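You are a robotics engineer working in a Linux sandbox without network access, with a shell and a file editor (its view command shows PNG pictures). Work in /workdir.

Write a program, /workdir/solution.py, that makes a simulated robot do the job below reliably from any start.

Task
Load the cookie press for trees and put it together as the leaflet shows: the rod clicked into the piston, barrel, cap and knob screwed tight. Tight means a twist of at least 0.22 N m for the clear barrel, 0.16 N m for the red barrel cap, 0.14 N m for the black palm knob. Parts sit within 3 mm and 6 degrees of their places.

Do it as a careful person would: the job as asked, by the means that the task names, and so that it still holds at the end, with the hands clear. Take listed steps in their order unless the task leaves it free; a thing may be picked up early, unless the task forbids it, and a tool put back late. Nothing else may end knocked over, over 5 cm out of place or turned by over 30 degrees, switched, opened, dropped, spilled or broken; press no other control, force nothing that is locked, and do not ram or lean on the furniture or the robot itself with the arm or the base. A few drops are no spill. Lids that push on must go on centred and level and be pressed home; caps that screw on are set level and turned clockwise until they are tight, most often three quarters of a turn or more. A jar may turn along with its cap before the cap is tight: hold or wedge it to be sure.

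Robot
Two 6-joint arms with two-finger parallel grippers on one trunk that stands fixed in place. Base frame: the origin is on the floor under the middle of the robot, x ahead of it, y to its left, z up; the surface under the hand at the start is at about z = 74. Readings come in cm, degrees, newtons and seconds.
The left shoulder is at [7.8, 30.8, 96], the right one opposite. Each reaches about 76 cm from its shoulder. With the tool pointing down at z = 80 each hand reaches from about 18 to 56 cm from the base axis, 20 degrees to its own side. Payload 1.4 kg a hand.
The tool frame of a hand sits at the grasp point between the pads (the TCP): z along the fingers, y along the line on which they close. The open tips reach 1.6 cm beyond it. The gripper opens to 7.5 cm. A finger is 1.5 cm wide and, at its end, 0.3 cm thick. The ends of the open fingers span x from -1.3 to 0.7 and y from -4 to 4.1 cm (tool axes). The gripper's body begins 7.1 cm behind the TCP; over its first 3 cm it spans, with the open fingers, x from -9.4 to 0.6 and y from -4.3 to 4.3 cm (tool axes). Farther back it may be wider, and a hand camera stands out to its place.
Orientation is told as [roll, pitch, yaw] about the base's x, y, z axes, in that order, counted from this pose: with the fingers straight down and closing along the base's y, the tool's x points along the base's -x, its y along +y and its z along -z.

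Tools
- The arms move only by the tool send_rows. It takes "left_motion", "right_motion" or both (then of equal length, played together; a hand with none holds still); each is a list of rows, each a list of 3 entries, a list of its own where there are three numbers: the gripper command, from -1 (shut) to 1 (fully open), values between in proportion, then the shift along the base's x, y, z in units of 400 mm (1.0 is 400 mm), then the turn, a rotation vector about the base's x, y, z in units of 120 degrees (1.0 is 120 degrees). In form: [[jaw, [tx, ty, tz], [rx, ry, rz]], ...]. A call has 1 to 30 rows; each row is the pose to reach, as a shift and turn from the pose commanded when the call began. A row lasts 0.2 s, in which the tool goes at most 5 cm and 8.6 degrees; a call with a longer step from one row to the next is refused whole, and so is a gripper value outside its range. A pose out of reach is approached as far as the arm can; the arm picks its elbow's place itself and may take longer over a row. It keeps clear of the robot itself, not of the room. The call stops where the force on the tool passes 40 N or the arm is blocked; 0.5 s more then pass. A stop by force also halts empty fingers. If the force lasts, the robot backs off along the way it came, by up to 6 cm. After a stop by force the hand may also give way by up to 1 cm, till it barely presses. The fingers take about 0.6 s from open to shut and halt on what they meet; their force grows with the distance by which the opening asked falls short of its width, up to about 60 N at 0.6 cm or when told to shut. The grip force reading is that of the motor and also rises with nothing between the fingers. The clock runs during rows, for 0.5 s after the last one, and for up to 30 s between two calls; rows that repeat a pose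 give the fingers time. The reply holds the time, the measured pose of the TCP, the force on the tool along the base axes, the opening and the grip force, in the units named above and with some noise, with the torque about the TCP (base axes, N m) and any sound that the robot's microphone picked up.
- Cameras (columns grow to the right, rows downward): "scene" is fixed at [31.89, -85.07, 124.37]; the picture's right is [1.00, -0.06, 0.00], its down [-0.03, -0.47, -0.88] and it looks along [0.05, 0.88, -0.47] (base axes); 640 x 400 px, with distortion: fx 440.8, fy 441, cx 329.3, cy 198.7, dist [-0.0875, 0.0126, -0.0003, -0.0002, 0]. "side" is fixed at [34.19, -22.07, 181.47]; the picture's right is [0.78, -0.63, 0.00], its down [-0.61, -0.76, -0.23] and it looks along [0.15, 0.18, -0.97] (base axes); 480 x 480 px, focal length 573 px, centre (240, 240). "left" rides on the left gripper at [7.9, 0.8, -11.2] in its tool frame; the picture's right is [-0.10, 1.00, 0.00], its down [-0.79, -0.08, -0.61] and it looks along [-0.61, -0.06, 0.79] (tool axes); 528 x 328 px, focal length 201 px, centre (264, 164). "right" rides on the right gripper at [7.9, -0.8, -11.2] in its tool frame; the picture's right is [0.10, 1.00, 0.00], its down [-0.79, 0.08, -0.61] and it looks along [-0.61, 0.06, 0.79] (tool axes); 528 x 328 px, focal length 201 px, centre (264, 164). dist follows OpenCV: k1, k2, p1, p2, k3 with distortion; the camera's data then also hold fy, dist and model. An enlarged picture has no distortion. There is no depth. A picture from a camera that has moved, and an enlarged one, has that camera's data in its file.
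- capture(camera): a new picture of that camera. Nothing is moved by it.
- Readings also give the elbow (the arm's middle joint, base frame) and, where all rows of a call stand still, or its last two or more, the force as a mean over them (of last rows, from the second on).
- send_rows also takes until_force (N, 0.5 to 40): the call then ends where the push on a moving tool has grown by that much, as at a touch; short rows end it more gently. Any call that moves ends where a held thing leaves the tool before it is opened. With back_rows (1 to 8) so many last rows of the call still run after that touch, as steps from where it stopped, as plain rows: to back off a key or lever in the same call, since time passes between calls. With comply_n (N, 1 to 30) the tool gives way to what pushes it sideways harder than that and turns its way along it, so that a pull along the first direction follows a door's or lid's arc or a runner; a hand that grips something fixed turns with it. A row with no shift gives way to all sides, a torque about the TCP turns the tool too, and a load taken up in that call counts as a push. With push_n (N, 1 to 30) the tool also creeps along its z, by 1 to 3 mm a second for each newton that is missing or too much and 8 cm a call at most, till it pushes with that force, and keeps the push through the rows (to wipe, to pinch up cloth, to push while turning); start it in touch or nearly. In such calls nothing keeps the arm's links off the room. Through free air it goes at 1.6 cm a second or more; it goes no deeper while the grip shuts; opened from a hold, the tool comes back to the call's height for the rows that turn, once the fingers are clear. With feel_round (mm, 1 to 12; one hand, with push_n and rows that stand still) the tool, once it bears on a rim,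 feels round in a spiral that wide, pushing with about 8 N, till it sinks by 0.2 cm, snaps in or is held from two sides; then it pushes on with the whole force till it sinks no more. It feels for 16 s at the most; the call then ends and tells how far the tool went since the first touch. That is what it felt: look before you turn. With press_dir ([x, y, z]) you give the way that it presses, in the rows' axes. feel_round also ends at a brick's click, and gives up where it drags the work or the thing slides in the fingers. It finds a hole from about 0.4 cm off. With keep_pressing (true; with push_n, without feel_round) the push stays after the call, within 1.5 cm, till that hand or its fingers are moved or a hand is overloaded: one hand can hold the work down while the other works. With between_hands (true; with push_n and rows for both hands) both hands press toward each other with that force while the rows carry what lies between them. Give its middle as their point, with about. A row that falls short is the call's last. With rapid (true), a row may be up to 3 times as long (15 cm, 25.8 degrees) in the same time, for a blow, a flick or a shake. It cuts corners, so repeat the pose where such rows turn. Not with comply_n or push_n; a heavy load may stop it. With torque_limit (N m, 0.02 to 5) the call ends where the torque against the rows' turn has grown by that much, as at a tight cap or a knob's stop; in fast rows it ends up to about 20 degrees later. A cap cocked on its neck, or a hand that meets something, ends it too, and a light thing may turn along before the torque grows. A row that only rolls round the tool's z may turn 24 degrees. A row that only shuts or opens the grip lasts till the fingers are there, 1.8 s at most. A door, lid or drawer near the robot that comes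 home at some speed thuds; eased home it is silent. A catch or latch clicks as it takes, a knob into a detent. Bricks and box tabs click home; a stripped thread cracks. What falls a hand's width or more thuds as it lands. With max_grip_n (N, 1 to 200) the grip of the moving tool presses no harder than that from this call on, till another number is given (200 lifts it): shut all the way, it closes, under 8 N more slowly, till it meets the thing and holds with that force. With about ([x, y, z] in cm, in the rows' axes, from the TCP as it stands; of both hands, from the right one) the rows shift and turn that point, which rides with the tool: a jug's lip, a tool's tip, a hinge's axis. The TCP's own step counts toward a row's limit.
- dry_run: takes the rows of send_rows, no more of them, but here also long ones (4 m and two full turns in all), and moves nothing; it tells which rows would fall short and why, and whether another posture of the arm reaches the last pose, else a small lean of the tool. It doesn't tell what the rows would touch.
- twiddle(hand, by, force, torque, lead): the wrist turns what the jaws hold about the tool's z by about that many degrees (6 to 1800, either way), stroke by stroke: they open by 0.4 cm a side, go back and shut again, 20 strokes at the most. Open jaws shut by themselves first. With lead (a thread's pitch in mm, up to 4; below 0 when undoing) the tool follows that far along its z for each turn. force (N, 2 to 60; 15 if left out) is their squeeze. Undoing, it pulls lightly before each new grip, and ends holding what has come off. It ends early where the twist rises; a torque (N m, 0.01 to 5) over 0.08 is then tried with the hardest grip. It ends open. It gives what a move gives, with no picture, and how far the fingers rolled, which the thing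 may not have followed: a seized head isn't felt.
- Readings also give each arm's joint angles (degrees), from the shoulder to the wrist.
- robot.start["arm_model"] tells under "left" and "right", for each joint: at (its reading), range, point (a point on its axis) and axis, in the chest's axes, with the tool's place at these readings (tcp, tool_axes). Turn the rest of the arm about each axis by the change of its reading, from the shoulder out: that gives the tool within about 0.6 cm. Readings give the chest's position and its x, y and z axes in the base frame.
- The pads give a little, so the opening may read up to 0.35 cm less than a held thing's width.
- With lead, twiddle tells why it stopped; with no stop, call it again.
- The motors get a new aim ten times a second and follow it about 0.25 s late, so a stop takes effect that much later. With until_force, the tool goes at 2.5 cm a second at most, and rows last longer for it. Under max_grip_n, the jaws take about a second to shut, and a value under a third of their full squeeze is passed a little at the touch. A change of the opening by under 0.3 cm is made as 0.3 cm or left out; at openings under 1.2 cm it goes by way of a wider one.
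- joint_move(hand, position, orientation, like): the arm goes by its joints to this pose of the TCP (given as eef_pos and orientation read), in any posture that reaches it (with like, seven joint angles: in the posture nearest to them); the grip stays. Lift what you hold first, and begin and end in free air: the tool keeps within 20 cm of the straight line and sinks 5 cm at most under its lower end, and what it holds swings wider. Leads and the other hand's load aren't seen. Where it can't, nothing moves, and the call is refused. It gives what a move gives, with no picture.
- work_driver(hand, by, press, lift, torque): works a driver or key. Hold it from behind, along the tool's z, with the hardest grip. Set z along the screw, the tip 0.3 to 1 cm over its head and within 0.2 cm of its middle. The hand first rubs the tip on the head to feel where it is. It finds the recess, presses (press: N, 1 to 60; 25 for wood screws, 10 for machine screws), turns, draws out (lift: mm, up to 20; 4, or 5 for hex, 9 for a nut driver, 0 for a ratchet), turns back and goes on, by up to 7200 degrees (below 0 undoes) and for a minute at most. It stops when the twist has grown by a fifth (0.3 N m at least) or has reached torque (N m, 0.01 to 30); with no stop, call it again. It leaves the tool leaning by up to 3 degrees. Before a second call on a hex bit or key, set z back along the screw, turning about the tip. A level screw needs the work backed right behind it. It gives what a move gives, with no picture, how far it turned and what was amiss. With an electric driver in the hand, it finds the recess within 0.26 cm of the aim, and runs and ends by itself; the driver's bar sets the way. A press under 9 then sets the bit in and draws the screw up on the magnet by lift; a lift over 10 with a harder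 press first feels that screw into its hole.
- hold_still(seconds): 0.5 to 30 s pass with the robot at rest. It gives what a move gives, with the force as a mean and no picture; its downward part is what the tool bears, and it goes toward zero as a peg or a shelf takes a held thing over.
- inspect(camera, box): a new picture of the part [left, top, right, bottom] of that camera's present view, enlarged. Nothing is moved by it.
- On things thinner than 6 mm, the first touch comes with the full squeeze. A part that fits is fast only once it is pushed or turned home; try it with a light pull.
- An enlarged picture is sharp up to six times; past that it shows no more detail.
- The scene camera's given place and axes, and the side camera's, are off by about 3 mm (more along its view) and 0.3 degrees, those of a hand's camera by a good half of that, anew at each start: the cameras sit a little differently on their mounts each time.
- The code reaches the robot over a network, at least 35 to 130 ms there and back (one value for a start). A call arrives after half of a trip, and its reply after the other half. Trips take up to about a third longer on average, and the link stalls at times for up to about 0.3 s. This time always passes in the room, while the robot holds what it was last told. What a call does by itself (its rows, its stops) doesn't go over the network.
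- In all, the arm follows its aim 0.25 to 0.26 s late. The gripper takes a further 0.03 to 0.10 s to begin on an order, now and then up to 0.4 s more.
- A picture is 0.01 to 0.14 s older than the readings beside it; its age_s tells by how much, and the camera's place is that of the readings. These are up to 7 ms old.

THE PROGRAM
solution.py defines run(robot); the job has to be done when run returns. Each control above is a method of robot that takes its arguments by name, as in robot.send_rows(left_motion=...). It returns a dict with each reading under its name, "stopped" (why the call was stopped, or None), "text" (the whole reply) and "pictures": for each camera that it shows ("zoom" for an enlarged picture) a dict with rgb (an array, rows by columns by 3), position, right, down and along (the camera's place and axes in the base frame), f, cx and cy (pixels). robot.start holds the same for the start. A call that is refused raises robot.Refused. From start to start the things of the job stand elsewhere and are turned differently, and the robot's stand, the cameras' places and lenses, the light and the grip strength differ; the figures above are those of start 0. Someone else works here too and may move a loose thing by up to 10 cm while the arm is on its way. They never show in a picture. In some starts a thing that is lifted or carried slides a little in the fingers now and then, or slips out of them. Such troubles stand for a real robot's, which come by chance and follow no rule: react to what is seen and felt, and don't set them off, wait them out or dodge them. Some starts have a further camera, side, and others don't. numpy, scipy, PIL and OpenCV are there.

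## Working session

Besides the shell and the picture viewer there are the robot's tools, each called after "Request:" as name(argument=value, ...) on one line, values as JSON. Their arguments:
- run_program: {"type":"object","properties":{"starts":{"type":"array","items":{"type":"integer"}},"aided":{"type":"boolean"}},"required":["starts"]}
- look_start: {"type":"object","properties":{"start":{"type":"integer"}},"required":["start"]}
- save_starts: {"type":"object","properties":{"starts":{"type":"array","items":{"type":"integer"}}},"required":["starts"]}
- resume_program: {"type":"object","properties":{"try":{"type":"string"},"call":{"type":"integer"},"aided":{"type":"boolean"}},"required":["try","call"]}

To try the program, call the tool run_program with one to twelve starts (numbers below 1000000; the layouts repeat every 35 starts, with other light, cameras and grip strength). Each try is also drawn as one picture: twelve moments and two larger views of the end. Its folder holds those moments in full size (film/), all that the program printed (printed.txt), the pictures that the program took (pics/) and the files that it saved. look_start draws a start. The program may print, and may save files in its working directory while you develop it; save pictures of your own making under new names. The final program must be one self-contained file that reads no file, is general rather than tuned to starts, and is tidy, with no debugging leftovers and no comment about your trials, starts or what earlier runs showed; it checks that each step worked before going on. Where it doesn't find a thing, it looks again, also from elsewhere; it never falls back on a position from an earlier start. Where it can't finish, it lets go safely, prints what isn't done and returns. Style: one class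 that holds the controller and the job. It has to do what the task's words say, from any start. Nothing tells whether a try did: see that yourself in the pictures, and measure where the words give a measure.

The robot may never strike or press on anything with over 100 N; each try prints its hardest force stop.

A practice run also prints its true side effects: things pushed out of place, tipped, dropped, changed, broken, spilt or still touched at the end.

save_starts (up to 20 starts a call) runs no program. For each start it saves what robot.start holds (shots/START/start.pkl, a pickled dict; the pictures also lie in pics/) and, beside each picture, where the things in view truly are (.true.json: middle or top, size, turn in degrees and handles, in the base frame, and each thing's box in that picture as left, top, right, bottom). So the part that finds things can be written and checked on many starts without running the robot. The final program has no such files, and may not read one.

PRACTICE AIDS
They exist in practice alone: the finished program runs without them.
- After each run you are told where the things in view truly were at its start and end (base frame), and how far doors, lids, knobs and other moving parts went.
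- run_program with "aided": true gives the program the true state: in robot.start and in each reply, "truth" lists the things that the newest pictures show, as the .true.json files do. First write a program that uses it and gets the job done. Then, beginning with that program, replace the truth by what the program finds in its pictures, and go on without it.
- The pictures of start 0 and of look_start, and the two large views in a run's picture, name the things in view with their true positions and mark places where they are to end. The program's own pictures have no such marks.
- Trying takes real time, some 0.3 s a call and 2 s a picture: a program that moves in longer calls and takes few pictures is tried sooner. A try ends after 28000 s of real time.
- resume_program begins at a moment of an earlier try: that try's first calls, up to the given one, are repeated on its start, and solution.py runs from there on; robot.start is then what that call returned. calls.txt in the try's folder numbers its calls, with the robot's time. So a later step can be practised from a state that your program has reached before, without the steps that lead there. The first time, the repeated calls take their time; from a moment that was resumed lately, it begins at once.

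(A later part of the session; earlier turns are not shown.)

View /workdir/runs/032_start24/film.png

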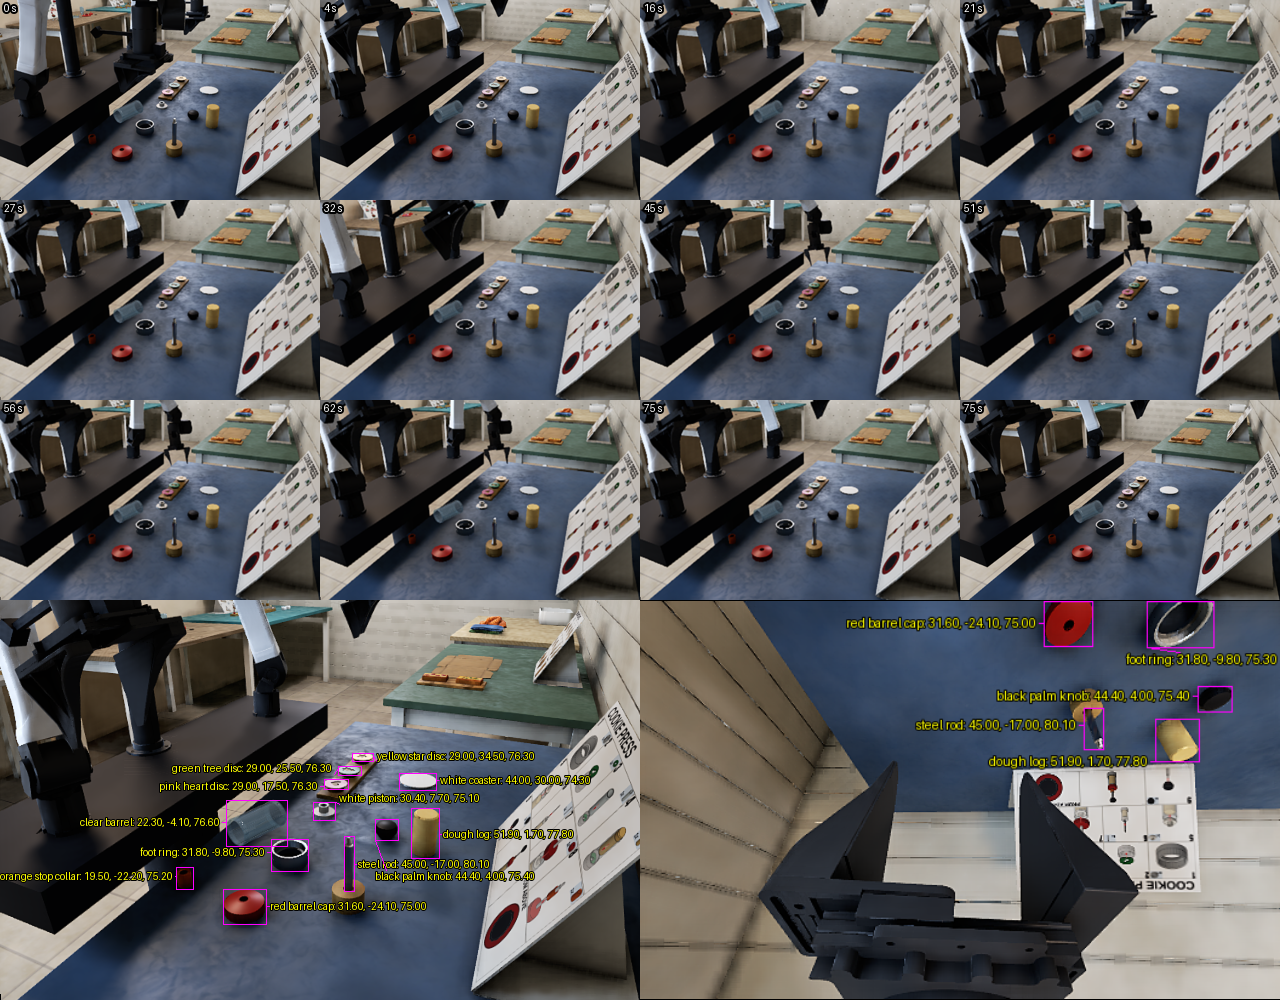

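```bash
cd /workdir && n=$(grep -n "^ENDS" runs/032_start3/log.txt | head -1 | cut -d: -f1); ./lg runs/032_start3 1 200 | awk '/^ENDS/{f=1} f' | grep -v "^#.*n2 " | head -90
```

```text
ENDS h 1.46 barrel c[30.82 -2.96 80.54] tilt 0.5 true [31.3, -3.0, 80.5] tilt 180 yaw 127.0
TROUBLE the barrel is the wrong way up | mind_ends:1818 < mind_ends:106 < set_on_thread:1826 < screw_on:1860
#127 t132 send l n4 j-1.00 d[ 0.03 -0.    3.27]  p [30.73, -2.98, 85.95] F [0.6, -0.2, -1.9] T [-0.01, -0.06, 0.0] w 5.07 g 33.4  
  @128 scene leaflet sup 0.95 sur 2 m0.9 sh1.0 leaflet c[73.1  27.76 87.32] tilt 59.9 true [75.5, 27.8, 87.3] tilt 0 yaw -91.0
  @128 scene star sup 0.87 sur 1 m0.0 sh1.0 star c[38.58 49.45 76.34] tilt 0.3 true [39.0, 49.5, 76.3] tilt 0 yaw -90.0
  @128 scene heart sup 0.85 sur 1 m0.8 sh1.0 heart c[33.88 30.12 74.77] tilt 14.4 true [34.3, 30.1, 74.7] tilt 14 yaw -107.0
  @128 scene holder sup 0.86 sur 1 m0.7 sh1.0 holder c[54.57 -2.03 75.51] tilt 0.1
  @128 scene dough sup 0.82 sur 1 m0.8 sh1.0 dough c[44.27 35.15 76.7 ] tilt 99.2 true [44.6, 35.1, 76.6] tilt 81 yaw 61.0
  @128 scene coaster sup 0.78 sur 0 m1.0 sh1.0 coaster c[53.06 37.9  74.4 ] tilt 0.2 true [53.5, 37.9, 74.3] tilt 0 yaw -84.0
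  @128 scene piston sup 0.78 sur 0 m0.8 sh1.0 piston c[51.21 13.87 75.11] tilt 0.1 true [51.7, 13.9, 75.1] tilt 0 yaw -17.0
  @128 scene knob sup 0.70 sur 0 m0.9 sh1.0 knob c[39.36 10.21 75.44] tilt 0.1 true [39.8, 10.2, 75.4] tilt 0 yaw 120.0
  @128 scene cap sup 0.73 sur 0 m0.8 sh1.0 cap c[ 46.   -35.15  75.06] tilt 0.1 true [46.5, -35.0, 75.0] tilt 0 yaw -44.0
  @128 scene collar sup 0.81 sur 0 m0.6 sh0.6 collar c[ 49.93 -13.97  75.2 ] tilt 0.2 true [50.3, -13.9, 75.2] tilt 0 yaw -33.0
  @128 scene ring sup 0.74 sur 3 m1.0 sh0.6 ring c[30.11 -2.63 75.36] tilt 0.2 true [30.8, -2.4, 75.3] tilt 0 yaw 104.0
  @128 scene rod sup 0.63 sur 0 m1.0 sh0.8 rod c[54.61 -1.97 80.03] tilt 0.1 true [55.0, -2.0, 80.1] tilt 0 yaw -90.0
FETCH barrel
SETDOWN barrel left [29.   17.   76.57] [-0. -1.  0.]
#129 t142 send l n29 j-1.00 d[-1.65 17.21 -5.72]  p [29.37, 14.03, 80.76] F [-1.8, -0.4, 1.6] T [0.09, 0.07, 0.04] w 5.07 g 33.0  
  @130 left  barrel sup 0.78 sur 2 m0.9 sh0.8 barrel c[29.2  11.7  80.41] tilt 92.2 true [29.5, 11.7, 80.3] tilt 93 yaw -85.0
#131 t143 send l n4 j-1.00 d[-0.25  0.35 -3.16]  p [29.08, 14.3, 77.81] F [-1.5, -0.2, 1.1] T [0.02, 0.07, 0.03] w 5.07 g 33.9  
  @132 left  barrel sup 0.77 sur 1 m1.0 sh0.8 barrel c[28.96 11.94 77.56] tilt 90.1 true [29.2, 11.9, 77.5] tilt 91 yaw -56.0
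#133 t145 send l n5 j-1.00 d[ 0.03  0.07 -1.25]  p [29.1, 14.23, 76.87] F [0.6, -0.2, 0.4] T [0.01, -0.03, 0.05] w 5.07 g 33.0  
#134 t146 send l n3 j-1.00 d[-0.06 -0.04 -0.3 ]  p [29.06, 14.02, 76.85] F [0.0, 1.9, 3.6] T [0.09, 0.03, -0.01] w 5.07 g 32.8  
#137 t150 send l n5 j0.89 d[ 0.08 -0.02  6.05]  p [28.95, 14.12, 82.71] F [0.1, -0.4, -1.3] T [-0.01, 0.0, -0.01] w 7.1 g 0.1  
  @138 left  barrel sup 0.84 sur 1 m1.0 sh1.0 barrel c[29.14 11.82 76.58] tilt 89.9 true [29.6, 11.8, 76.6] tilt 90 yaw 0.0
TAKE barrel left merit 9.7 tool z [-0.    0.5  -0.87]
#140 t156 send l n24 j0.88 d[-0.36 -4.15  3.17]  p [28.79, 9.91, 86.1] F [-0.6, 0.7, -0.4] T [-0.02, 0.0, 0.08] w 7.1 g 0.1  
#141 t158 send l n4 j0.88 d[ 0.75 -1.53 -4.17]  p [29.4, 8.3, 81.94] F [0.5, -0.7, 0.0] T [0.04, 0.04, -0.02] w 7.1 g 0.0  
  @142 left  barrel sup 0.83 sur 2 m1.0 sh1.0 barrel c[29.13 11.78 76.59] tilt 89.9 true [29.6, 11.8, 76.6] tilt 90 yaw 0.0
  @142 left  piston sup 0.83 sur 2 m0.9 sh1.0 piston c[51.13 13.88 75.11] tilt 0.1 true [51.7, 13.9, 75.1] tilt 0 yaw -17.0
  @142 left  knob sup 0.79 sur 3 m1.0 sh1.0 knob c[39.3  10.17 75.44] tilt 0.1 true [39.8, 10.2, 75.4] tilt 0 yaw 120.0
  @142 left  holder sup 0.84 sur 1 m1.0 sh0.5 holder c[54.49 -2.05 75.51] tilt 0.1
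  @143 left  barrel sup 0.79 sur 1 m1.0 sh1.0 barrel c[29.25 11.81 76.6 ] tilt 89.9 true [29.6, 11.8, 76.6] tilt 90 yaw 0.0
  @144 scene barrel sup 0.75 sur 3 m1.0 sh1.0 barrel c[29.21 11.8  76.62] tilt 89.9 true [29.6, 11.8, 76.6] tilt 90 yaw 0.0
#145 t160 send l n4 j0.88 d[-0.23  0.2  -4.04]  p [29.21, 8.57, 78.11] F [-1.7, 3.1, 1.5] T [-0.08, 0.01, 0.05] w 7.1 g 0.0  
  @146 left  barrel sup 0.78 sur 1 m1.0 sh1.0 barrel c[29.2  11.81 76.63] tilt 89.9 true [29.6, 11.8, 76.6] tilt 90 yaw 0.0
#147 t162 send l n4 j0.88 d[-0.01 -0.14 -1.32]  p [29.22, 8.55, 76.72] F [0.1, 1.0, 1.1] T [0.08, 0.03, 0.0] w 7.1 g 0.1  
#151 t167 send l n5 j-1.00 d[0.03 0.03 5.01]  p [29.48, 8.46, 81.09] F [-0.6, 1.1, -1.5] T [-0.08, -0.03, 0.02] w 5.03 g 32.7  
  @152 left  barrel sup 0.77 sur 2 m1.0 sh0.8 barrel c[29.35 11.78 81.1 ] tilt 89.6 true [29.7, 11.7, 81.0] tilt 90 yaw 2.0
#153 t172 send l n20 j-1.00 d[  0.84 -11.66   6.45]  p [30.12, -3.08, 87.66] F [0.0, 0.9, 1.0] T [0.04, 0.03, -0.01] w 5.03 g 33.5  
  @154 left  barrel sup 0.69 sur 2 m1.0 sh0.8 barrel c[29.9  -2.41 84.15] tilt 2.1 true [30.3, -2.5, 84.1] tilt 1 yaw 120.0
  @155 scene ring sup 0.52 sur 38 m1.0 sh0.9 REJECT ring c[30.07 -2.6  75.36] tilt 0.2 true [29.8, -2.5, 75.3] tilt 0 yaw 109.0
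FORGET ring lose
TROUBLE the ring is not where it was | check:1401 < insert:1627 < set_on_thread:1821 < screw_on:1860
  @158 left  holder sup 0.89 sur 1 m1.0 sh1.0 holder c[54.5  -2.04 75.51] tilt 0.1
  @158 left  collar sup 0.68 sur 2 m0.7 sh1.0 collar c[ 49.87 -14.    75.2 ] tilt 0.2 true [50.3, -13.9, 75.2] tilt 0 yaw -33.0
  @158 left  rod sup 0.59 sur 3 m1.0 sh0.8 rod c[54.56 -1.97 80.02] tilt 0.1 true [55.0, -2.0, 80.1] tilt 0 yaw -90.0
  @158 left  cap sup 0.54 sur 0 m0.0 sh1.0 cap c[ 45.94 -35.15  75.05] tilt 0.1 true [46.5, -35.0, 75.0] tilt 0 yaw -44.0
  @159 right collar sup 0.83 sur 1 m0.6 sh1.0 collar c[ 49.87 -14.02  75.2 ] tilt 0.2 true [50.3, -13.9, 75.2] tilt 0 yaw -33.0
  @159 right holder sup 0.82 sur 2 m1.0 sh1.0 holder c[54.51 -2.04 75.51] tilt 0.1
  @159 right cap sup 0.71 sur 2 m1.0 sh1.0 cap c[ 45.95 -35.23  75.04] tilt 0.1 true [46.5, -35.0, 75.0] tilt 0 yaw -44.0
  @159 right piston sup 0.68 sur 1 m1.0 sh1.0 piston c[51.15 13.9  75.11] tilt 0.0 true [51.7, 13.9, 75.1] tilt 0 yaw -17.0
  @159 right rod sup 0.80 sur 3 m1.0 sh0.8 rod c[54.56 -1.98 80.02] tilt 0.1 true [55.0, -2.0, 80.1] tilt 0 yaw -90.0
  @159 right leaflet sup 0.89 sur 5 m0.9 sh0.5 leaflet c[73.   27.73 87.32] tilt 60.0 true [75.5, 27.8, 87.3] tilt 0 yaw -91.0
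  @161 scene leaflet sup 0.95 sur 2 m0.9 sh1.0 leaflet c[73.03 27.74 87.32] tilt 59.9 true [75.5, 27.8, 87.3] tilt 0 yaw -91.0
  @161 scene star sup 0.87 sur 1 m0.0 sh1.0 star c[38.54 49.47 76.34] tilt 0.3 true [39.0, 49.5, 76.3] tilt 0 yaw -90.0
  @161 scene heart sup 0.84 sur 0 m0.8 sh1.0 heart c[33.83 30.12 74.76] tilt 14.4 true [34.3, 30.1, 74.7] tilt 14 yaw -107.0
  @161 scene holder sup 0.86 sur 1 m0.7 sh1.0 holder c[54.5  -2.02 75.51] tilt 0.1
  @161 scene dough sup 0.82 sur 0 m0.8 sh1.0 dough c[44.23 35.17 76.69] tilt 99.2 true [44.6, 35.1, 76.6] tilt 81 yaw 61.0
  @161 scene coaster sup 0.78 sur 0 m1.0 sh1.0 coaster c[53.   37.89 74.4 ] tilt 0.3 true [53.5, 37.9, 74.3] tilt 0 yaw -84.0
  @161 scene piston sup 0.78 sur 0 m0.8 sh1.0 piston c[51.16 13.9  75.11] tilt 0.0 true [51.7, 13.9, 75.1] tilt 0 yaw -17.0
  @161 scene knob sup 0.70 sur 0 m0.9 sh1.0 knob c[39.28 10.18 75.43] tilt 0.1 true [39.8, 10.2, 75.4] tilt 0 yaw 120.0
  @161 scene cap sup 0.72 sur 0 m0.8 sh1.0 cap c[ 45.93 -35.19  75.04] tilt 0.1 true [46.5, -35.0, 75.0] tilt 0 yaw -44.0
  @161 scene collar sup 0.82 sur 0 m0.6 sh0.7 collar c[ 49.81 -13.95  75.21] tilt 0.2 true [50.3, -13.9, 75.2] tilt 0 yaw -33.0
  @161 scene rod sup 0.63 sur 1 m1.0 sh0.8 rod c[54.56 -1.99 80.02] tilt 0.2 true [55.0, -2.0, 80.1] tilt 0 yaw -90.0
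  @163 scene ring sup 0.75 sur 11 m1.0 sh1.0 ring c[ 26.35 -18.66  75.82] tilt 20.0 true [29.8, -2.5, 75.3] tilt 0 yaw 109.0
  @164 scene leaflet sup 0.95 sur 2 m0.9 sh1.0 leaflet c[73.04 27.75 87.33] tilt 59.9 true [75.5, 27.8, 87.3] tilt 0 yaw -91.0
  @164 scene star sup 0.87 sur 1 m0.0 sh1.0 star c[38.53 49.48 76.33] tilt 0.3 true [39.0, 49.5, 76.3] tilt 0 yaw -90.0
  @164 scene heart sup 0.85 sur 0 m0.8 sh1.0 heart c[33.82 30.11 74.76] tilt 14.4 true [34.3, 30.1, 74.7] tilt 14 yaw -107.0
  @164 scene holder sup 0.86 sur 1 m0.7 sh1.0 holder c[54.5  -2.02 75.51] tilt 0.1
  @164 scene dough sup 0.81 sur 0 m0.8 sh1.0 dough c[44.23 35.18 76.69] tilt 99.2 true [44.6, 35.1, 76.6] tilt 81 yaw 61.0
  @164 scene coaster sup 0.78 sur 0 m1.0 sh1.0 coaster c[53.   37.9  74.39] tilt 0.3 true [53.5, 37.9, 74.3] tilt 0 yaw -84.0
  @164 scene piston sup 0.78 sur 0 m0.8 sh1.0 piston c[51.16 13.89 75.11] tilt 0.0 true [51.7, 13.9, 75.1] tilt 0 yaw -17.0
  @164 scene knob sup 0.72 sur 0 m0.9 sh1.0 knob c[39.28 10.18 75.43] tilt 0.1 true [39.8, 10.2, 75.4] tilt 0 yaw 120.0
  @164 scene cap sup 0.73 sur 0 m0.8 sh1.0 cap c[ 45.93 -35.18  75.04] tilt 0.1 true [46.5, -35.0, 75.0] tilt 0 yaw -44.0
  @164 scene collar sup 0.81 sur 0 m0.6 sh0.6 collar c[ 49.83 -13.97  75.21] tilt 0.2 true [50.3, -13.9, 75.2] tilt 0 yaw -33.0
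  @164 scene rod sup 0.64 sur 0 m1.0 sh0.8 rod c[54.56 -1.99 80.02] tilt 0.2 true [55.0, -2.0, 80.1] tilt 0 yaw -90.0
  @164 scene ring sup 0.34 sur 1 m1.0 sh1.0 REJECT ring c[ 26.34 -18.67  75.82] tilt 20.0 true [29.8, -2.5, 75.3] tilt 0 yaw 109.0
  @165 scene ring sup 0.81 sur 1 m1.0 sh1.0 ring c[ 26.34 -18.63  75.82] tilt 20.0 true [29.8, -2.5, 75.3] tilt 0 yaw 109.0
FETCH barrel
#166 t182 send l n10 j-1.00 d[ -3.52 -16.71   1.36]  p [26.44, -19.28, 88.62] F [0.5, -0.3, 0.3] T [0.02, 0.01, -0.02] w 5.03 g 32.9  
  @167 left  barrel sup 0.67 sur 1 m1.0 sh0.8 barrel c[ 26.28 -18.59  84.77] tilt 0.5 true [26.7, -18.7, 84.7] tilt 1 yaw 105.0
  @168 scene ring sup 0.76 sur 0 m1.0 sh1.0 ring c[ 26.35 -18.62  75.82] tilt 20.0 true [29.8, -2.5, 75.3] tilt 0 yaw 109.0
  @169 scene barrel sup 0.83 sur 12 m1.0 sh0.6 barrel c[ 26.28 -18.56  84.75] tilt 0.3 true [26.7, -18.6, 84.6] tilt 1 yaw 105.0
#170 t184 send l n3 j-1.00 d[ 0.05 -0.85 -1.84]  p [26.58, -20.09, 86.5] F [0.5, 0.0, 1.8] T [0.08, 0.05, -0.01] w 5.03 g 32.9  
  @171 left  barrel sup 0.74 sur 1 m1.0 sh0.8 barrel c[ 26.43 -19.4   82.66] tilt 0.7 true [26.9, -19.5, 82.6] tilt 0 yaw 105.0
  @172 left  ring sup 0.40 sur 12 m1.0 sh0.4 REJECT ring c[ 26.35 -18.62  75.82] tilt 20.0 true [29.8, -2.5, 75.3] tilt 0 yaw 109.0
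  @173 left  ring sup 0.29 sur 11 m1.0 sh0.4 REJECT ring c[ 26.35 -18.62  75.82] tilt 20.0 true [29.8, -2.5, 75.3] tilt 0 yaw 109.0
  @174 scene ring sup 0.77 sur 0 m1.0 sh0.9 ring c[ 26.34 -18.58  75.82] tilt 20.1 true [29.8, -2.5, 75.3] tilt 0 yaw 109.0
  @175 scene barrel sup 0.76 sur 6 m1.0 sh0.5 barrel c[ 26.42 -19.44  82.73] tilt 0.1 true [26.9, -19.5, 82.6] tilt 0 yaw 105.0
```

```bash
cd /workdir && cat mont.py; python mont.py v/a.png 3 0.7 runs/032_start3/ov/155_ring.png runs/032_start3/ov/163_ring.png runs/032_start3/ov/168_ring.png runs/032_start24/ov/011_ring.png runs/032_start24/ov/016_ring.png runs/032_start3/pics/$(ls runs/032_start3/pics | grep "scene.png" | tail -4 | head -1)
```

```text
import sys
from PIL import Image, ImageDraw
def mont(files,out,cols=2,scale=1.0,label=True):
    ims=[Image.open(f).convert('RGB') for f in files]
    ims=[i.resize((int(i.width*scale),int(i.height*scale)),Image.LANCZOS) for i in ims]
    w=max(i.width for i in ims);h=max(i.height for i in ims)
    rows=(len(ims)+cols-1)//cols
    M=Image.new('RGB',(w*cols,h*rows))
    for k,i in enumerate(ims):
        if label: ImageDraw.Draw(i).text((3,3),'/'.join(files[k].split('/')[-3::2]),fill=(255,255,0))
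        M.paste(i,((k%cols)*w,(k//cols)*h))
    M.save(out)
if __name__=='__main__':
    mont(sys.argv[4:],sys.argv[1],int(sys.argv[2]),float(sys.argv[3]))
```

View /workdir/v/a.png

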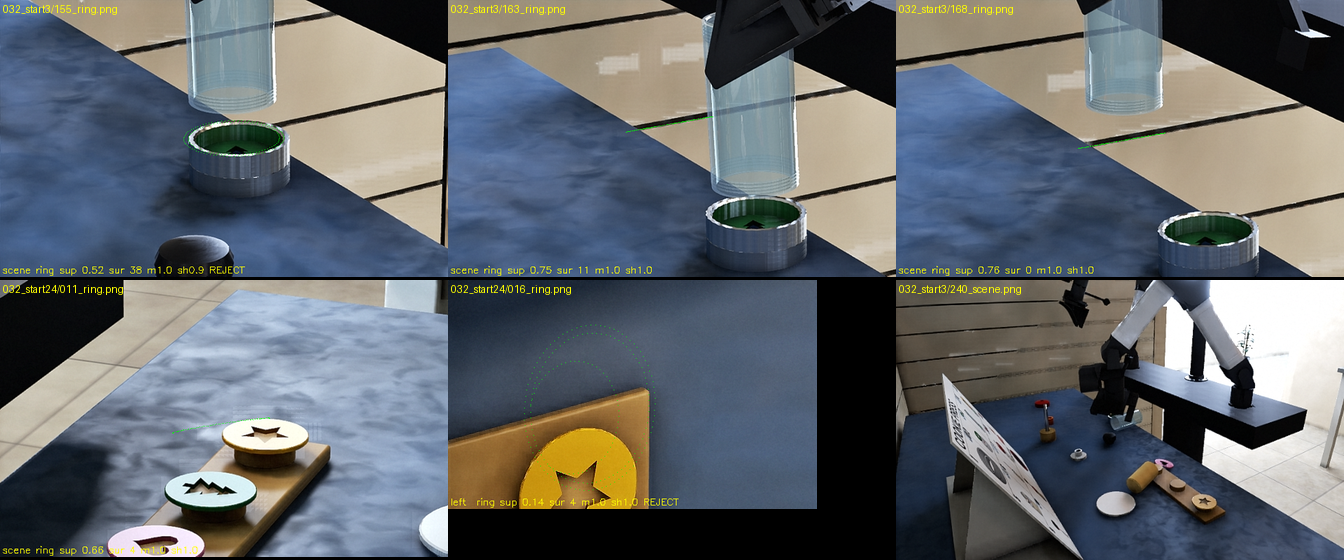

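```bash
cd /workdir && ./lg runs/032_start7 1 250 | awk '/^ENDS/{f=1} f' | grep -v "^  @" | grep -v STALE | cut -c1-215 | head -90
```

```text
ENDS h 2.25 barrel c[32.18 -5.7  81.31] tilt 0.4 true [31.6, -6.2, 81.1] tilt 0 yaw 105.0
#143 t152 send r n2 j0.88 d[0. 0. 0.]  p [31.55, -6.6, 83.49] F [-0.4, -0.8, -1.0] T [0.04, -0.01, -0.01] w 7.06 g 0.0  
#144 t153 send r n5 j0.88 d[-2.37 -5.52  3.38]  p [29.26, -12.16, 86.84] F [0.9, 0.4, -0.2] T [0.04, -0.03, 0.01] w 7.06 g 0.1  
#145 t156 send r n13 j0.88 d[ -3.48 -25.65  18.57]  p [25.72, -37.8, 105.27] F [0.6, 1.2, -1.3] T [-0.01, -0.02, -0.04] w 7.06 g 0.0  
#146 t157 send l n2 j0.88 d[0. 0. 0.]  p [25.91, 37.36, 105.83] F [1.3, -0.2, 0.6] T [0.02, 0.03, -0.01] w 7.2 g 0.0  
#147 t163 send l n24 j0.88 d[  6.92 -41.58 -15.66]  p [32.86, -4.49, 90.15] F [-2.3, 4.4, -0.4] T [-0.03, -0.01, 0.08] w 7.2 g 0.0  
#148 t164 send l n1 j0.88 d[-0.75 -0.99 -0.53]  p [32.12, -5.42, 89.48] F [-1.6, 3.0, -0.1] T [0.03, -0.02, -0.02] w 7.2 g 0.1  
#150 t165 send l n2 j0.88 d[-0.2   0.12 -0.82]  p [31.88, -5.19, 88.44] F [1.3, -1.5, 0.2] T [0.0, 0.04, 0.01] w 7.2 g 0.1  
#151 t166 send l n3 j0.88 d[ 0.26 -0.04 -2.57]  p [32.12, -5.34, 86.39] F [0.0, 0.5, 0.9] T [-0.03, -0.02, 0.02] w 7.2 g 0.0  
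REGRIP barrel left 120
#152 t167 send l n2 j0.88 d[0. 0. 0.]  p [32.1, -5.35, 86.41] F [-0.8, -0.3, 0.5] T [-0.01, -0.02, 0.02] w 7.2 g 0.2  
#154 t172 send l n23 j0.88 d[-0.19 -0.11 -1.03]  p [31.74, -5.45, 84.95] F [5.0, -5.5, -1.3] T [0.02, 0.06, -0.03] w 7.2 g 0.1  
#155 t175 send l n9 j0.88 d[ 0.01  0.01 -0.3 ]  p [31.9, -5.17, 84.72] F [1.6, -2.1, -0.3] T [0.0, 0.01, -0.02] w 7.2 g 0.0  
#158 t176 send l n2 j0.88 d[ 0.08 -0.19  0.44]  p [31.93, -5.32, 84.87] F [-2.7, 3.5, -1.7] T [0.0, -0.04, 0.01] w 7.2 g 0.0  
#159 t177 send l n2 j0.88 d[ 0.12 -0.13  0.27]  p [32.11, -5.57, 85.37] F [3.0, -2.7, 0.1] T [0.03, 0.03, 0.02] w 7.2 g 0.1  
#160 t178 send l n2 j0.88 d[-0.05  0.13 -0.24]  p [32.1, -5.49, 85.45] F [-0.8, 0.1, 0.3] T [0.01, -0.03, -0.01] w 7.2 g 0.0  
#161 t180 send l n2 j-1.00 d[0. 0. 0.] {'max_grip_n': 60} p [32.04, -5.48, 85.46] F [0.1, 0.8, 0.3] T [-0.04, -0.06, 0.01] w 5.01 g 53.8  
  YAWS barrel y105.0 z76.1 xy[31.7, -6.2]| ring y-176.0 z74.0 xy[31.6, -6.2]| est h 2.13
ENDS h 2.13 barrel c[32.08 -6.08 81.19] tilt 0.2 true [31.7, -6.2, 81.1] tilt 0 yaw 105.0
#162 t185 send l n24 j-1.00 d[-0.49  0.25 -2.88]  p [31.97, -5.41, 85.5] F [1.0, -0.5, 9.8] T [-0.06, 0.21, 0.05] w 5.01 g 54.3  
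#163 t188 send l n10 j-1.00 d[-1.02  1.24 -0.35]  p [32.05, -5.22, 85.13] F [1.2, -1.3, 10.6] T [0.14, 0.14, 0.1] w 5.01 g 53.9  
REGRIP barrel left 120
#164 t189 send l n3 j-1.00 d[ 1.51 -1.15  3.05]  p [32.11, -5.26, 85.28] F [1.0, -1.7, -0.3] T [0.0, -0.03, -0.01] w 5.01 g 54.5  
#165 t190 send l n2 j0.88 d[0. 0. 0.]  p [32.13, -5.21, 85.24] F [-0.2, 1.1, -0.1] T [0.01, 0.0, 0.02] w 7.03 g 0.1  
#167 t196 send l n23 j0.88 d[-0.23 -0.26  0.06]  p [31.65, -5.47, 85.0] F [-3.5, 4.6, -0.4] T [-0.04, -0.03, -0.02] w 7.03 g 0.0  
#168 t198 send l n10 j0.88 d[ 0.02  0.   -0.32]  p [31.89, -5.29, 84.68] F [-2.9, 3.7, 0.2] T [-0.01, -0.06, -0.07] w 7.03 g 0.0  
#171 t199 send l n2 j0.88 d[ 0.09 -0.12  0.27]  p [31.99, -5.36, 84.96] F [-0.5, 0.2, -0.7] T [-0.03, -0.01, -0.04] w 7.03 g 0.2  
#172 t201 send l n2 j-1.00 d[0. 0. 0.] {'max_grip_n': 60} p [31.95, -5.41, 84.96] F [1.6, -0.3, 0.1] T [-0.04, 0.0, 0.01] w 4.98 g 54.0  
  YAWS barrel y-128.0 z76.0 xy[31.6, -6.2]| ring y-178.0 z74.0 xy[31.6, -6.2]| est h 1.97
ENDS h 1.97 barrel c[32.07 -6.12 81.05] tilt 0.2 true [31.6, -6.2, 81.0] tilt 0 yaw -128.0
#173 t207 send l n24 j-1.00 d[-0.25  0.21 -3.22]  p [32.16, -5.4, 85.03] F [2.4, -5.7, 9.5] T [-0.11, -0.14, 0.08] w 4.98 g 53.3  
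#174 t209 send l n10 j-1.00 d[-1.15  1.15 -0.33]  p [32.06, -5.3, 84.67] F [0.2, -0.6, 10.9] T [-0.27, -0.07, 0.05] w 4.98 g 53.6  
REGRIP barrel left 120
#175 t210 send l n3 j-1.00 d[ 1.54 -1.06  3.08]  p [31.93, -5.23, 84.81] F [-3.1, 4.7, -0.1] T [-0.03, -0.06, 0.02] w 4.98 g 53.4  
#176 t212 send l n2 j0.88 d[0. 0. 0.]  p [32.0, -5.22, 84.84] F [-0.9, 1.9, 0.0] T [-0.02, 0.02, -0.04] w 7.08 g 0.0  
#178 t217 send l n23 j0.88 d[-0.27 -0.07  0.36]  p [31.67, -5.26, 84.9] F [-4.7, 4.0, -0.7] T [-0.03, -0.02, -0.05] w 7.08 g 0.2  
#179 t220 send l n10 j0.88 d[ 0.02  0.   -0.33]  p [31.78, -5.22, 84.46] F [-2.7, 3.9, -0.4] T [-0.06, -0.02, -0.05] w 7.08 g 0.2  
#182 t221 send l n2 j0.88 d[0.05 0.08 0.37]  p [31.85, -5.24, 84.91] F [1.5, -2.1, 1.3] T [0.04, -0.02, -0.02] w 7.08 g 0.1  
#183 t222 send l n2 j-1.00 d[0. 0. 0.] {'max_grip_n': 60} p [31.75, -5.21, 84.87] F [-2.5, 3.5, -0.2] T [0.03, -0.01, -0.03] w 5.04 g 53.9  
  YAWS barrel y0.0 z75.8 xy[31.5, -5.9]| ring y179.0 z74.0 xy[31.5, -5.9]| est h 1.84
#184 t228 send l n24 j-1.00 d[-0.28  0.16 -3.2 ]  p [31.89, -5.11, 84.94] F [-1.2, 1.3, 9.7] T [-0.18, -0.12, 0.05] w 5.04 g 54.0  
#185 t230 send l n10 j-1.00 d[-1.14  1.11 -0.34]  p [31.99, -4.87, 84.62] F [-1.7, 3.2, 10.6] T [-0.23, -0.06, 0.08] w 5.04 g 54.2  
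REGRIP barrel left 120
#186 t231 send l n3 j-1.00 d[ 1.56 -0.85  3.09]  p [32.07, -4.87, 84.72] F [-1.4, 1.3, 0.0] T [-0.06, -0.03, 0.02] w 5.04 g 54.1  
#187 t232 send l n2 j0.88 d[0. 0. 0.]  p [32.04, -4.88, 84.74] F [-1.0, 1.6, -0.4] T [0.01, -0.02, -0.02] w 7.06 g 0.1  
#189 t238 send l n23 j0.88 d[-0.26 -0.21  0.31]  p [31.67, -5.02, 84.65] F [-1.4, 0.7, 0.5] T [0.05, -0.03, -0.08] w 7.06 g 0.0  
#190 t240 send l n10 j0.88 d[ 0.02  0.   -0.33]  p [31.84, -4.93, 84.41] F [5.2, -3.7, -0.5] T [-0.02, 0.07, -0.04] w 7.06 g 0.1  
#193 t242 send l n2 j0.88 d[ 0.07 -0.08  0.34]  p [31.79, -5.0, 84.74] F [0.5, -0.9, 0.3] T [0.0, -0.02, -0.01] w 7.06 g 0.1  
#194 t243 send l n2 j0.88 d[ 0.18 -0.1  -0.01]  p [31.95, -5.11, 84.88] F [-0.8, 0.0, 0.1] T [0.03, -0.01, -0.02] w 7.06 g 0.0  
#195 t244 send l n2 j-1.00 d[0. 0. 0.] {'max_grip_n': 60} p [31.95, -5.16, 84.95] F [0.3, -0.1, 0.8] T [-0.01, -0.05, 0.01] w 5.04 g 54.1  
  YAWS barrel y128.0 z75.7 xy[31.6, -5.9]| ring y176.0 z74.0 xy[31.5, -5.8]| est h 1.67
#196 t250 send l n24 j-1.00 d[-0.56  0.34 -2.96]  p [31.87, -5.01, 84.94] F [-2.2, 4.3, 10.2] T [0.11, 0.13, 0.07] w 5.04 g 53.6  
#197 t252 send l n10 j-1.00 d[-0.99  1.22 -0.34]  p [31.95, -4.84, 84.63] F [0.9, -0.7, 10.0] T [0.06, 0.19, -0.02] w 5.01 g 53.2  
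REGRIP barrel left 79
#198 t254 send l n3 j-1.00 d[ 1.51 -1.14  3.  ]  p [32.18, -4.83, 84.69] F [-3.8, 5.2, -0.5] T [-0.03, -0.06, 0.05] w 5.01 g 53.0  
#199 t255 send l n2 j0.88 d[0. 0. 0.]  p [32.15, -4.87, 84.74] F [0.3, -0.4, 0.8] T [0.02, 0.02, 0.02] w 7.03 g 0.1  
#201 t260 send l n24 j0.88 d[-0.3  -0.21  0.17]  p [31.56, -5.03, 84.6] F [3.0, -3.4, 0.6] T [0.02, 0.03, -0.05] w 7.03 g 0.0  
#202 t262 send l n4 j0.88 d[ 0.   -0.02 -0.1 ]  p [31.63, -5.02, 84.5] F [1.5, -1.6, 0.1] T [0.04, 0.02, -0.03] w 7.03 g 0.1  
#205 t263 send l n2 j0.88 d[0.51 0.01 0.31]  p [32.12, -4.95, 84.83] F [-2.1, 2.2, -0.9] T [-0.01, -0.03, 0.01] w 7.03 g 0.0  
#206 t265 send l n2 j-1.00 d[0. 0. 0.] {'max_grip_n': 60} p [32.16, -5.03, 85.04] F [-0.4, 0.4, -0.2] T [-0.08, -0.03, 0.04] w 5.04 g 54.0  
  YAWS barrel y-105.0 z75.6 xy[31.6, -5.8]| ring y175.0 z74.0 xy[31.6, -5.8]| est h 1.60
#207 t270 send l n23 j-1.00 d[-1.08  0.5  -3.29]  p [32.08, -5.0, 84.81] F [1.5, -4.1, 10.5] T [0.0, 0.03, 0.07] w 5.04 g 54.1  
REGRIP barrel left 54
#208 t271 send l n3 j-1.00 d[ 1.01 -0.44  3.1 ]  p [32.07, -4.96, 84.94] F [3.9, -4.4, 0.3] T [0.02, 0.04, -0.03] w 5.04 g 53.3  
#209 t273 send l n2 j0.88 d[0. 0. 0.]  p [32.07, -4.88, 84.82] F [0.1, -0.7, -0.5] T [-0.03, 0.0, -0.02] w 7.03 g 0.0  
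#211 t277 send l n19 j0.88 d[-0.12 -0.25  0.03]  p [31.9, -5.24, 84.66] F [3.8, -5.5, 0.4] T [0.0, 0.05, 0.0] w 7.03 g 0.0  
#214 t278 send l n2 j0.88 d[0.43 0.29 0.23]  p [32.31, -4.96, 84.81] F [2.2, -4.2, -0.3] T [0.01, 0.0, 0.06] w 7.03 g 0.1  
#215 t280 send l n2 j-1.00 d[0. 0. 0.] {'max_grip_n': 60} p [32.29, -4.99, 85.04] F [-0.2, 0.5, -0.3] T [0.01, 0.0, 0.0] w 5.01 g 53.9  
  YAWS barrel y105.0 z75.5 xy[31.8, -5.8]| ring y171.0 z74.0 xy[31.8, -5.7]| est h 1.54
TIGHTEN barrel
#216 t282 send l n6 j-1.00 d[ 0.13  1.68 -5.97]  p [32.35, -4.9, 84.78] F [1.5, -1.3, 20.1] T [0.04, 0.01, -0.02] w 5.01 g 53.9  
#217 t283 send l n4 j-1.00 d[-0.11  1.07 -2.77]  p [32.23, -4.81, 84.6] F [-2.9, 2.3, 27.3] T [-0.27, -0.14, 0.02] w 5.01 g 53.3  
#218 t284 send l n3 j-1.00 d[-0.23  0.71 -1.68]  p [32.23, -4.61, 83.97] F [-0.7, -0.8, 31.3] T [-0.02, -0.04, 0.04] w 4.98 g 52.8  
#219 t286 send l n4 j-1.00 d[ 0.16 -0.55 -0.63]  p [31.44, -4.55, 84.98] F [0.6, -0.6, 3.6] T [-0.03, 0.01, 0.0] w 4.98 g 53.2 stopped in row 4 (left hand): the arm was blocked; the commanded pose is now the measure
SHORT ['stops so far: 1', 'stopped in row 4 (left hand): the arm was blocked; the commanded pose is now the measured one']
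TIGHTENED barrel False
REGRIP barrel left 107
#220 t287 send l n2 j0.88 d[0. 0. 0.]  p [31.98, -4.76, 84.37] F [0.0, -0.2, 0.1] T [0.01, 0.06, -0.01] w 7.08 g 0.0  
#222 t290 send l n11 j0.88 d[-0.99  0.36  0.14]  p [31.03, -4.39, 83.99] F [-2.1, 3.3, -0.3] T [-0.04, -0.02, -0.03] w 7.08 g 0.1  
#225 t292 send l n2 j0.88 d[-0.19  0.08  0.58]  p [30.84, -4.21, 84.46] F [0.9, 0.0, 0.2] T [0.03, 0.0, 0.0] w 7.08 g 0.0  
#226 t293 send l n2 j0.88 d[ 0.15 -0.13  0.11]  p [30.96, -4.24, 84.55] F [-1.0, 0.8, -1.0] T [0.02, -0.04, -0.02] w 7.08 g 0.1  
#227 t294 send l n2 j-1.00 d[0. 0. 0.] {'max_grip_n': 60} p [30.97, -4.37, 84.55] F [0.1, -0.8, 0.3] T [-0.01, 0.01, 0.01] w 5.04 g 54.0  
  YAWS barrel y93.0 z75.5 xy[30.5, -5.1]| ring y171.0 z74.0 xy[30.5, -5.1]| est h 1.54
TIGHTEN barrel
#228 t296 send l n7 j-1.00 d[-0.43  3.5  -6.79]  p [31.2, -4.31, 84.34] F [-1.9, 2.4, 22.3] T [-0.4, -0.18, 0.1] w 5.04 g 53.8  
#229 t298 send l n4 j-1.00 d[-0.1   1.31 -2.41]  p [31.19, -4.06, 83.73] F [-2.1, 1.5, 29.0] T [-0.51, -0.37, 0.11] w 5.04 g 54.3  
#230 t299 send l n3 j-1.00 d[ 0.17  0.47 -1.95]  p [30.6, -4.33, 84.46] F [-0.4, -2.0, 2.3] T [-0.07, 0.05, -0.03] w 5.07 g 54.6 stopped in row 3 (left hand): the arm was blocked; the commanded pose is now the measu
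SHORT ['stops so far: 2', 'stopped in row 3 (left hand): the arm was blocked; the commanded pose is now the measured one']
TIGHTENED barrel False
REGRIP barrel left 1
```

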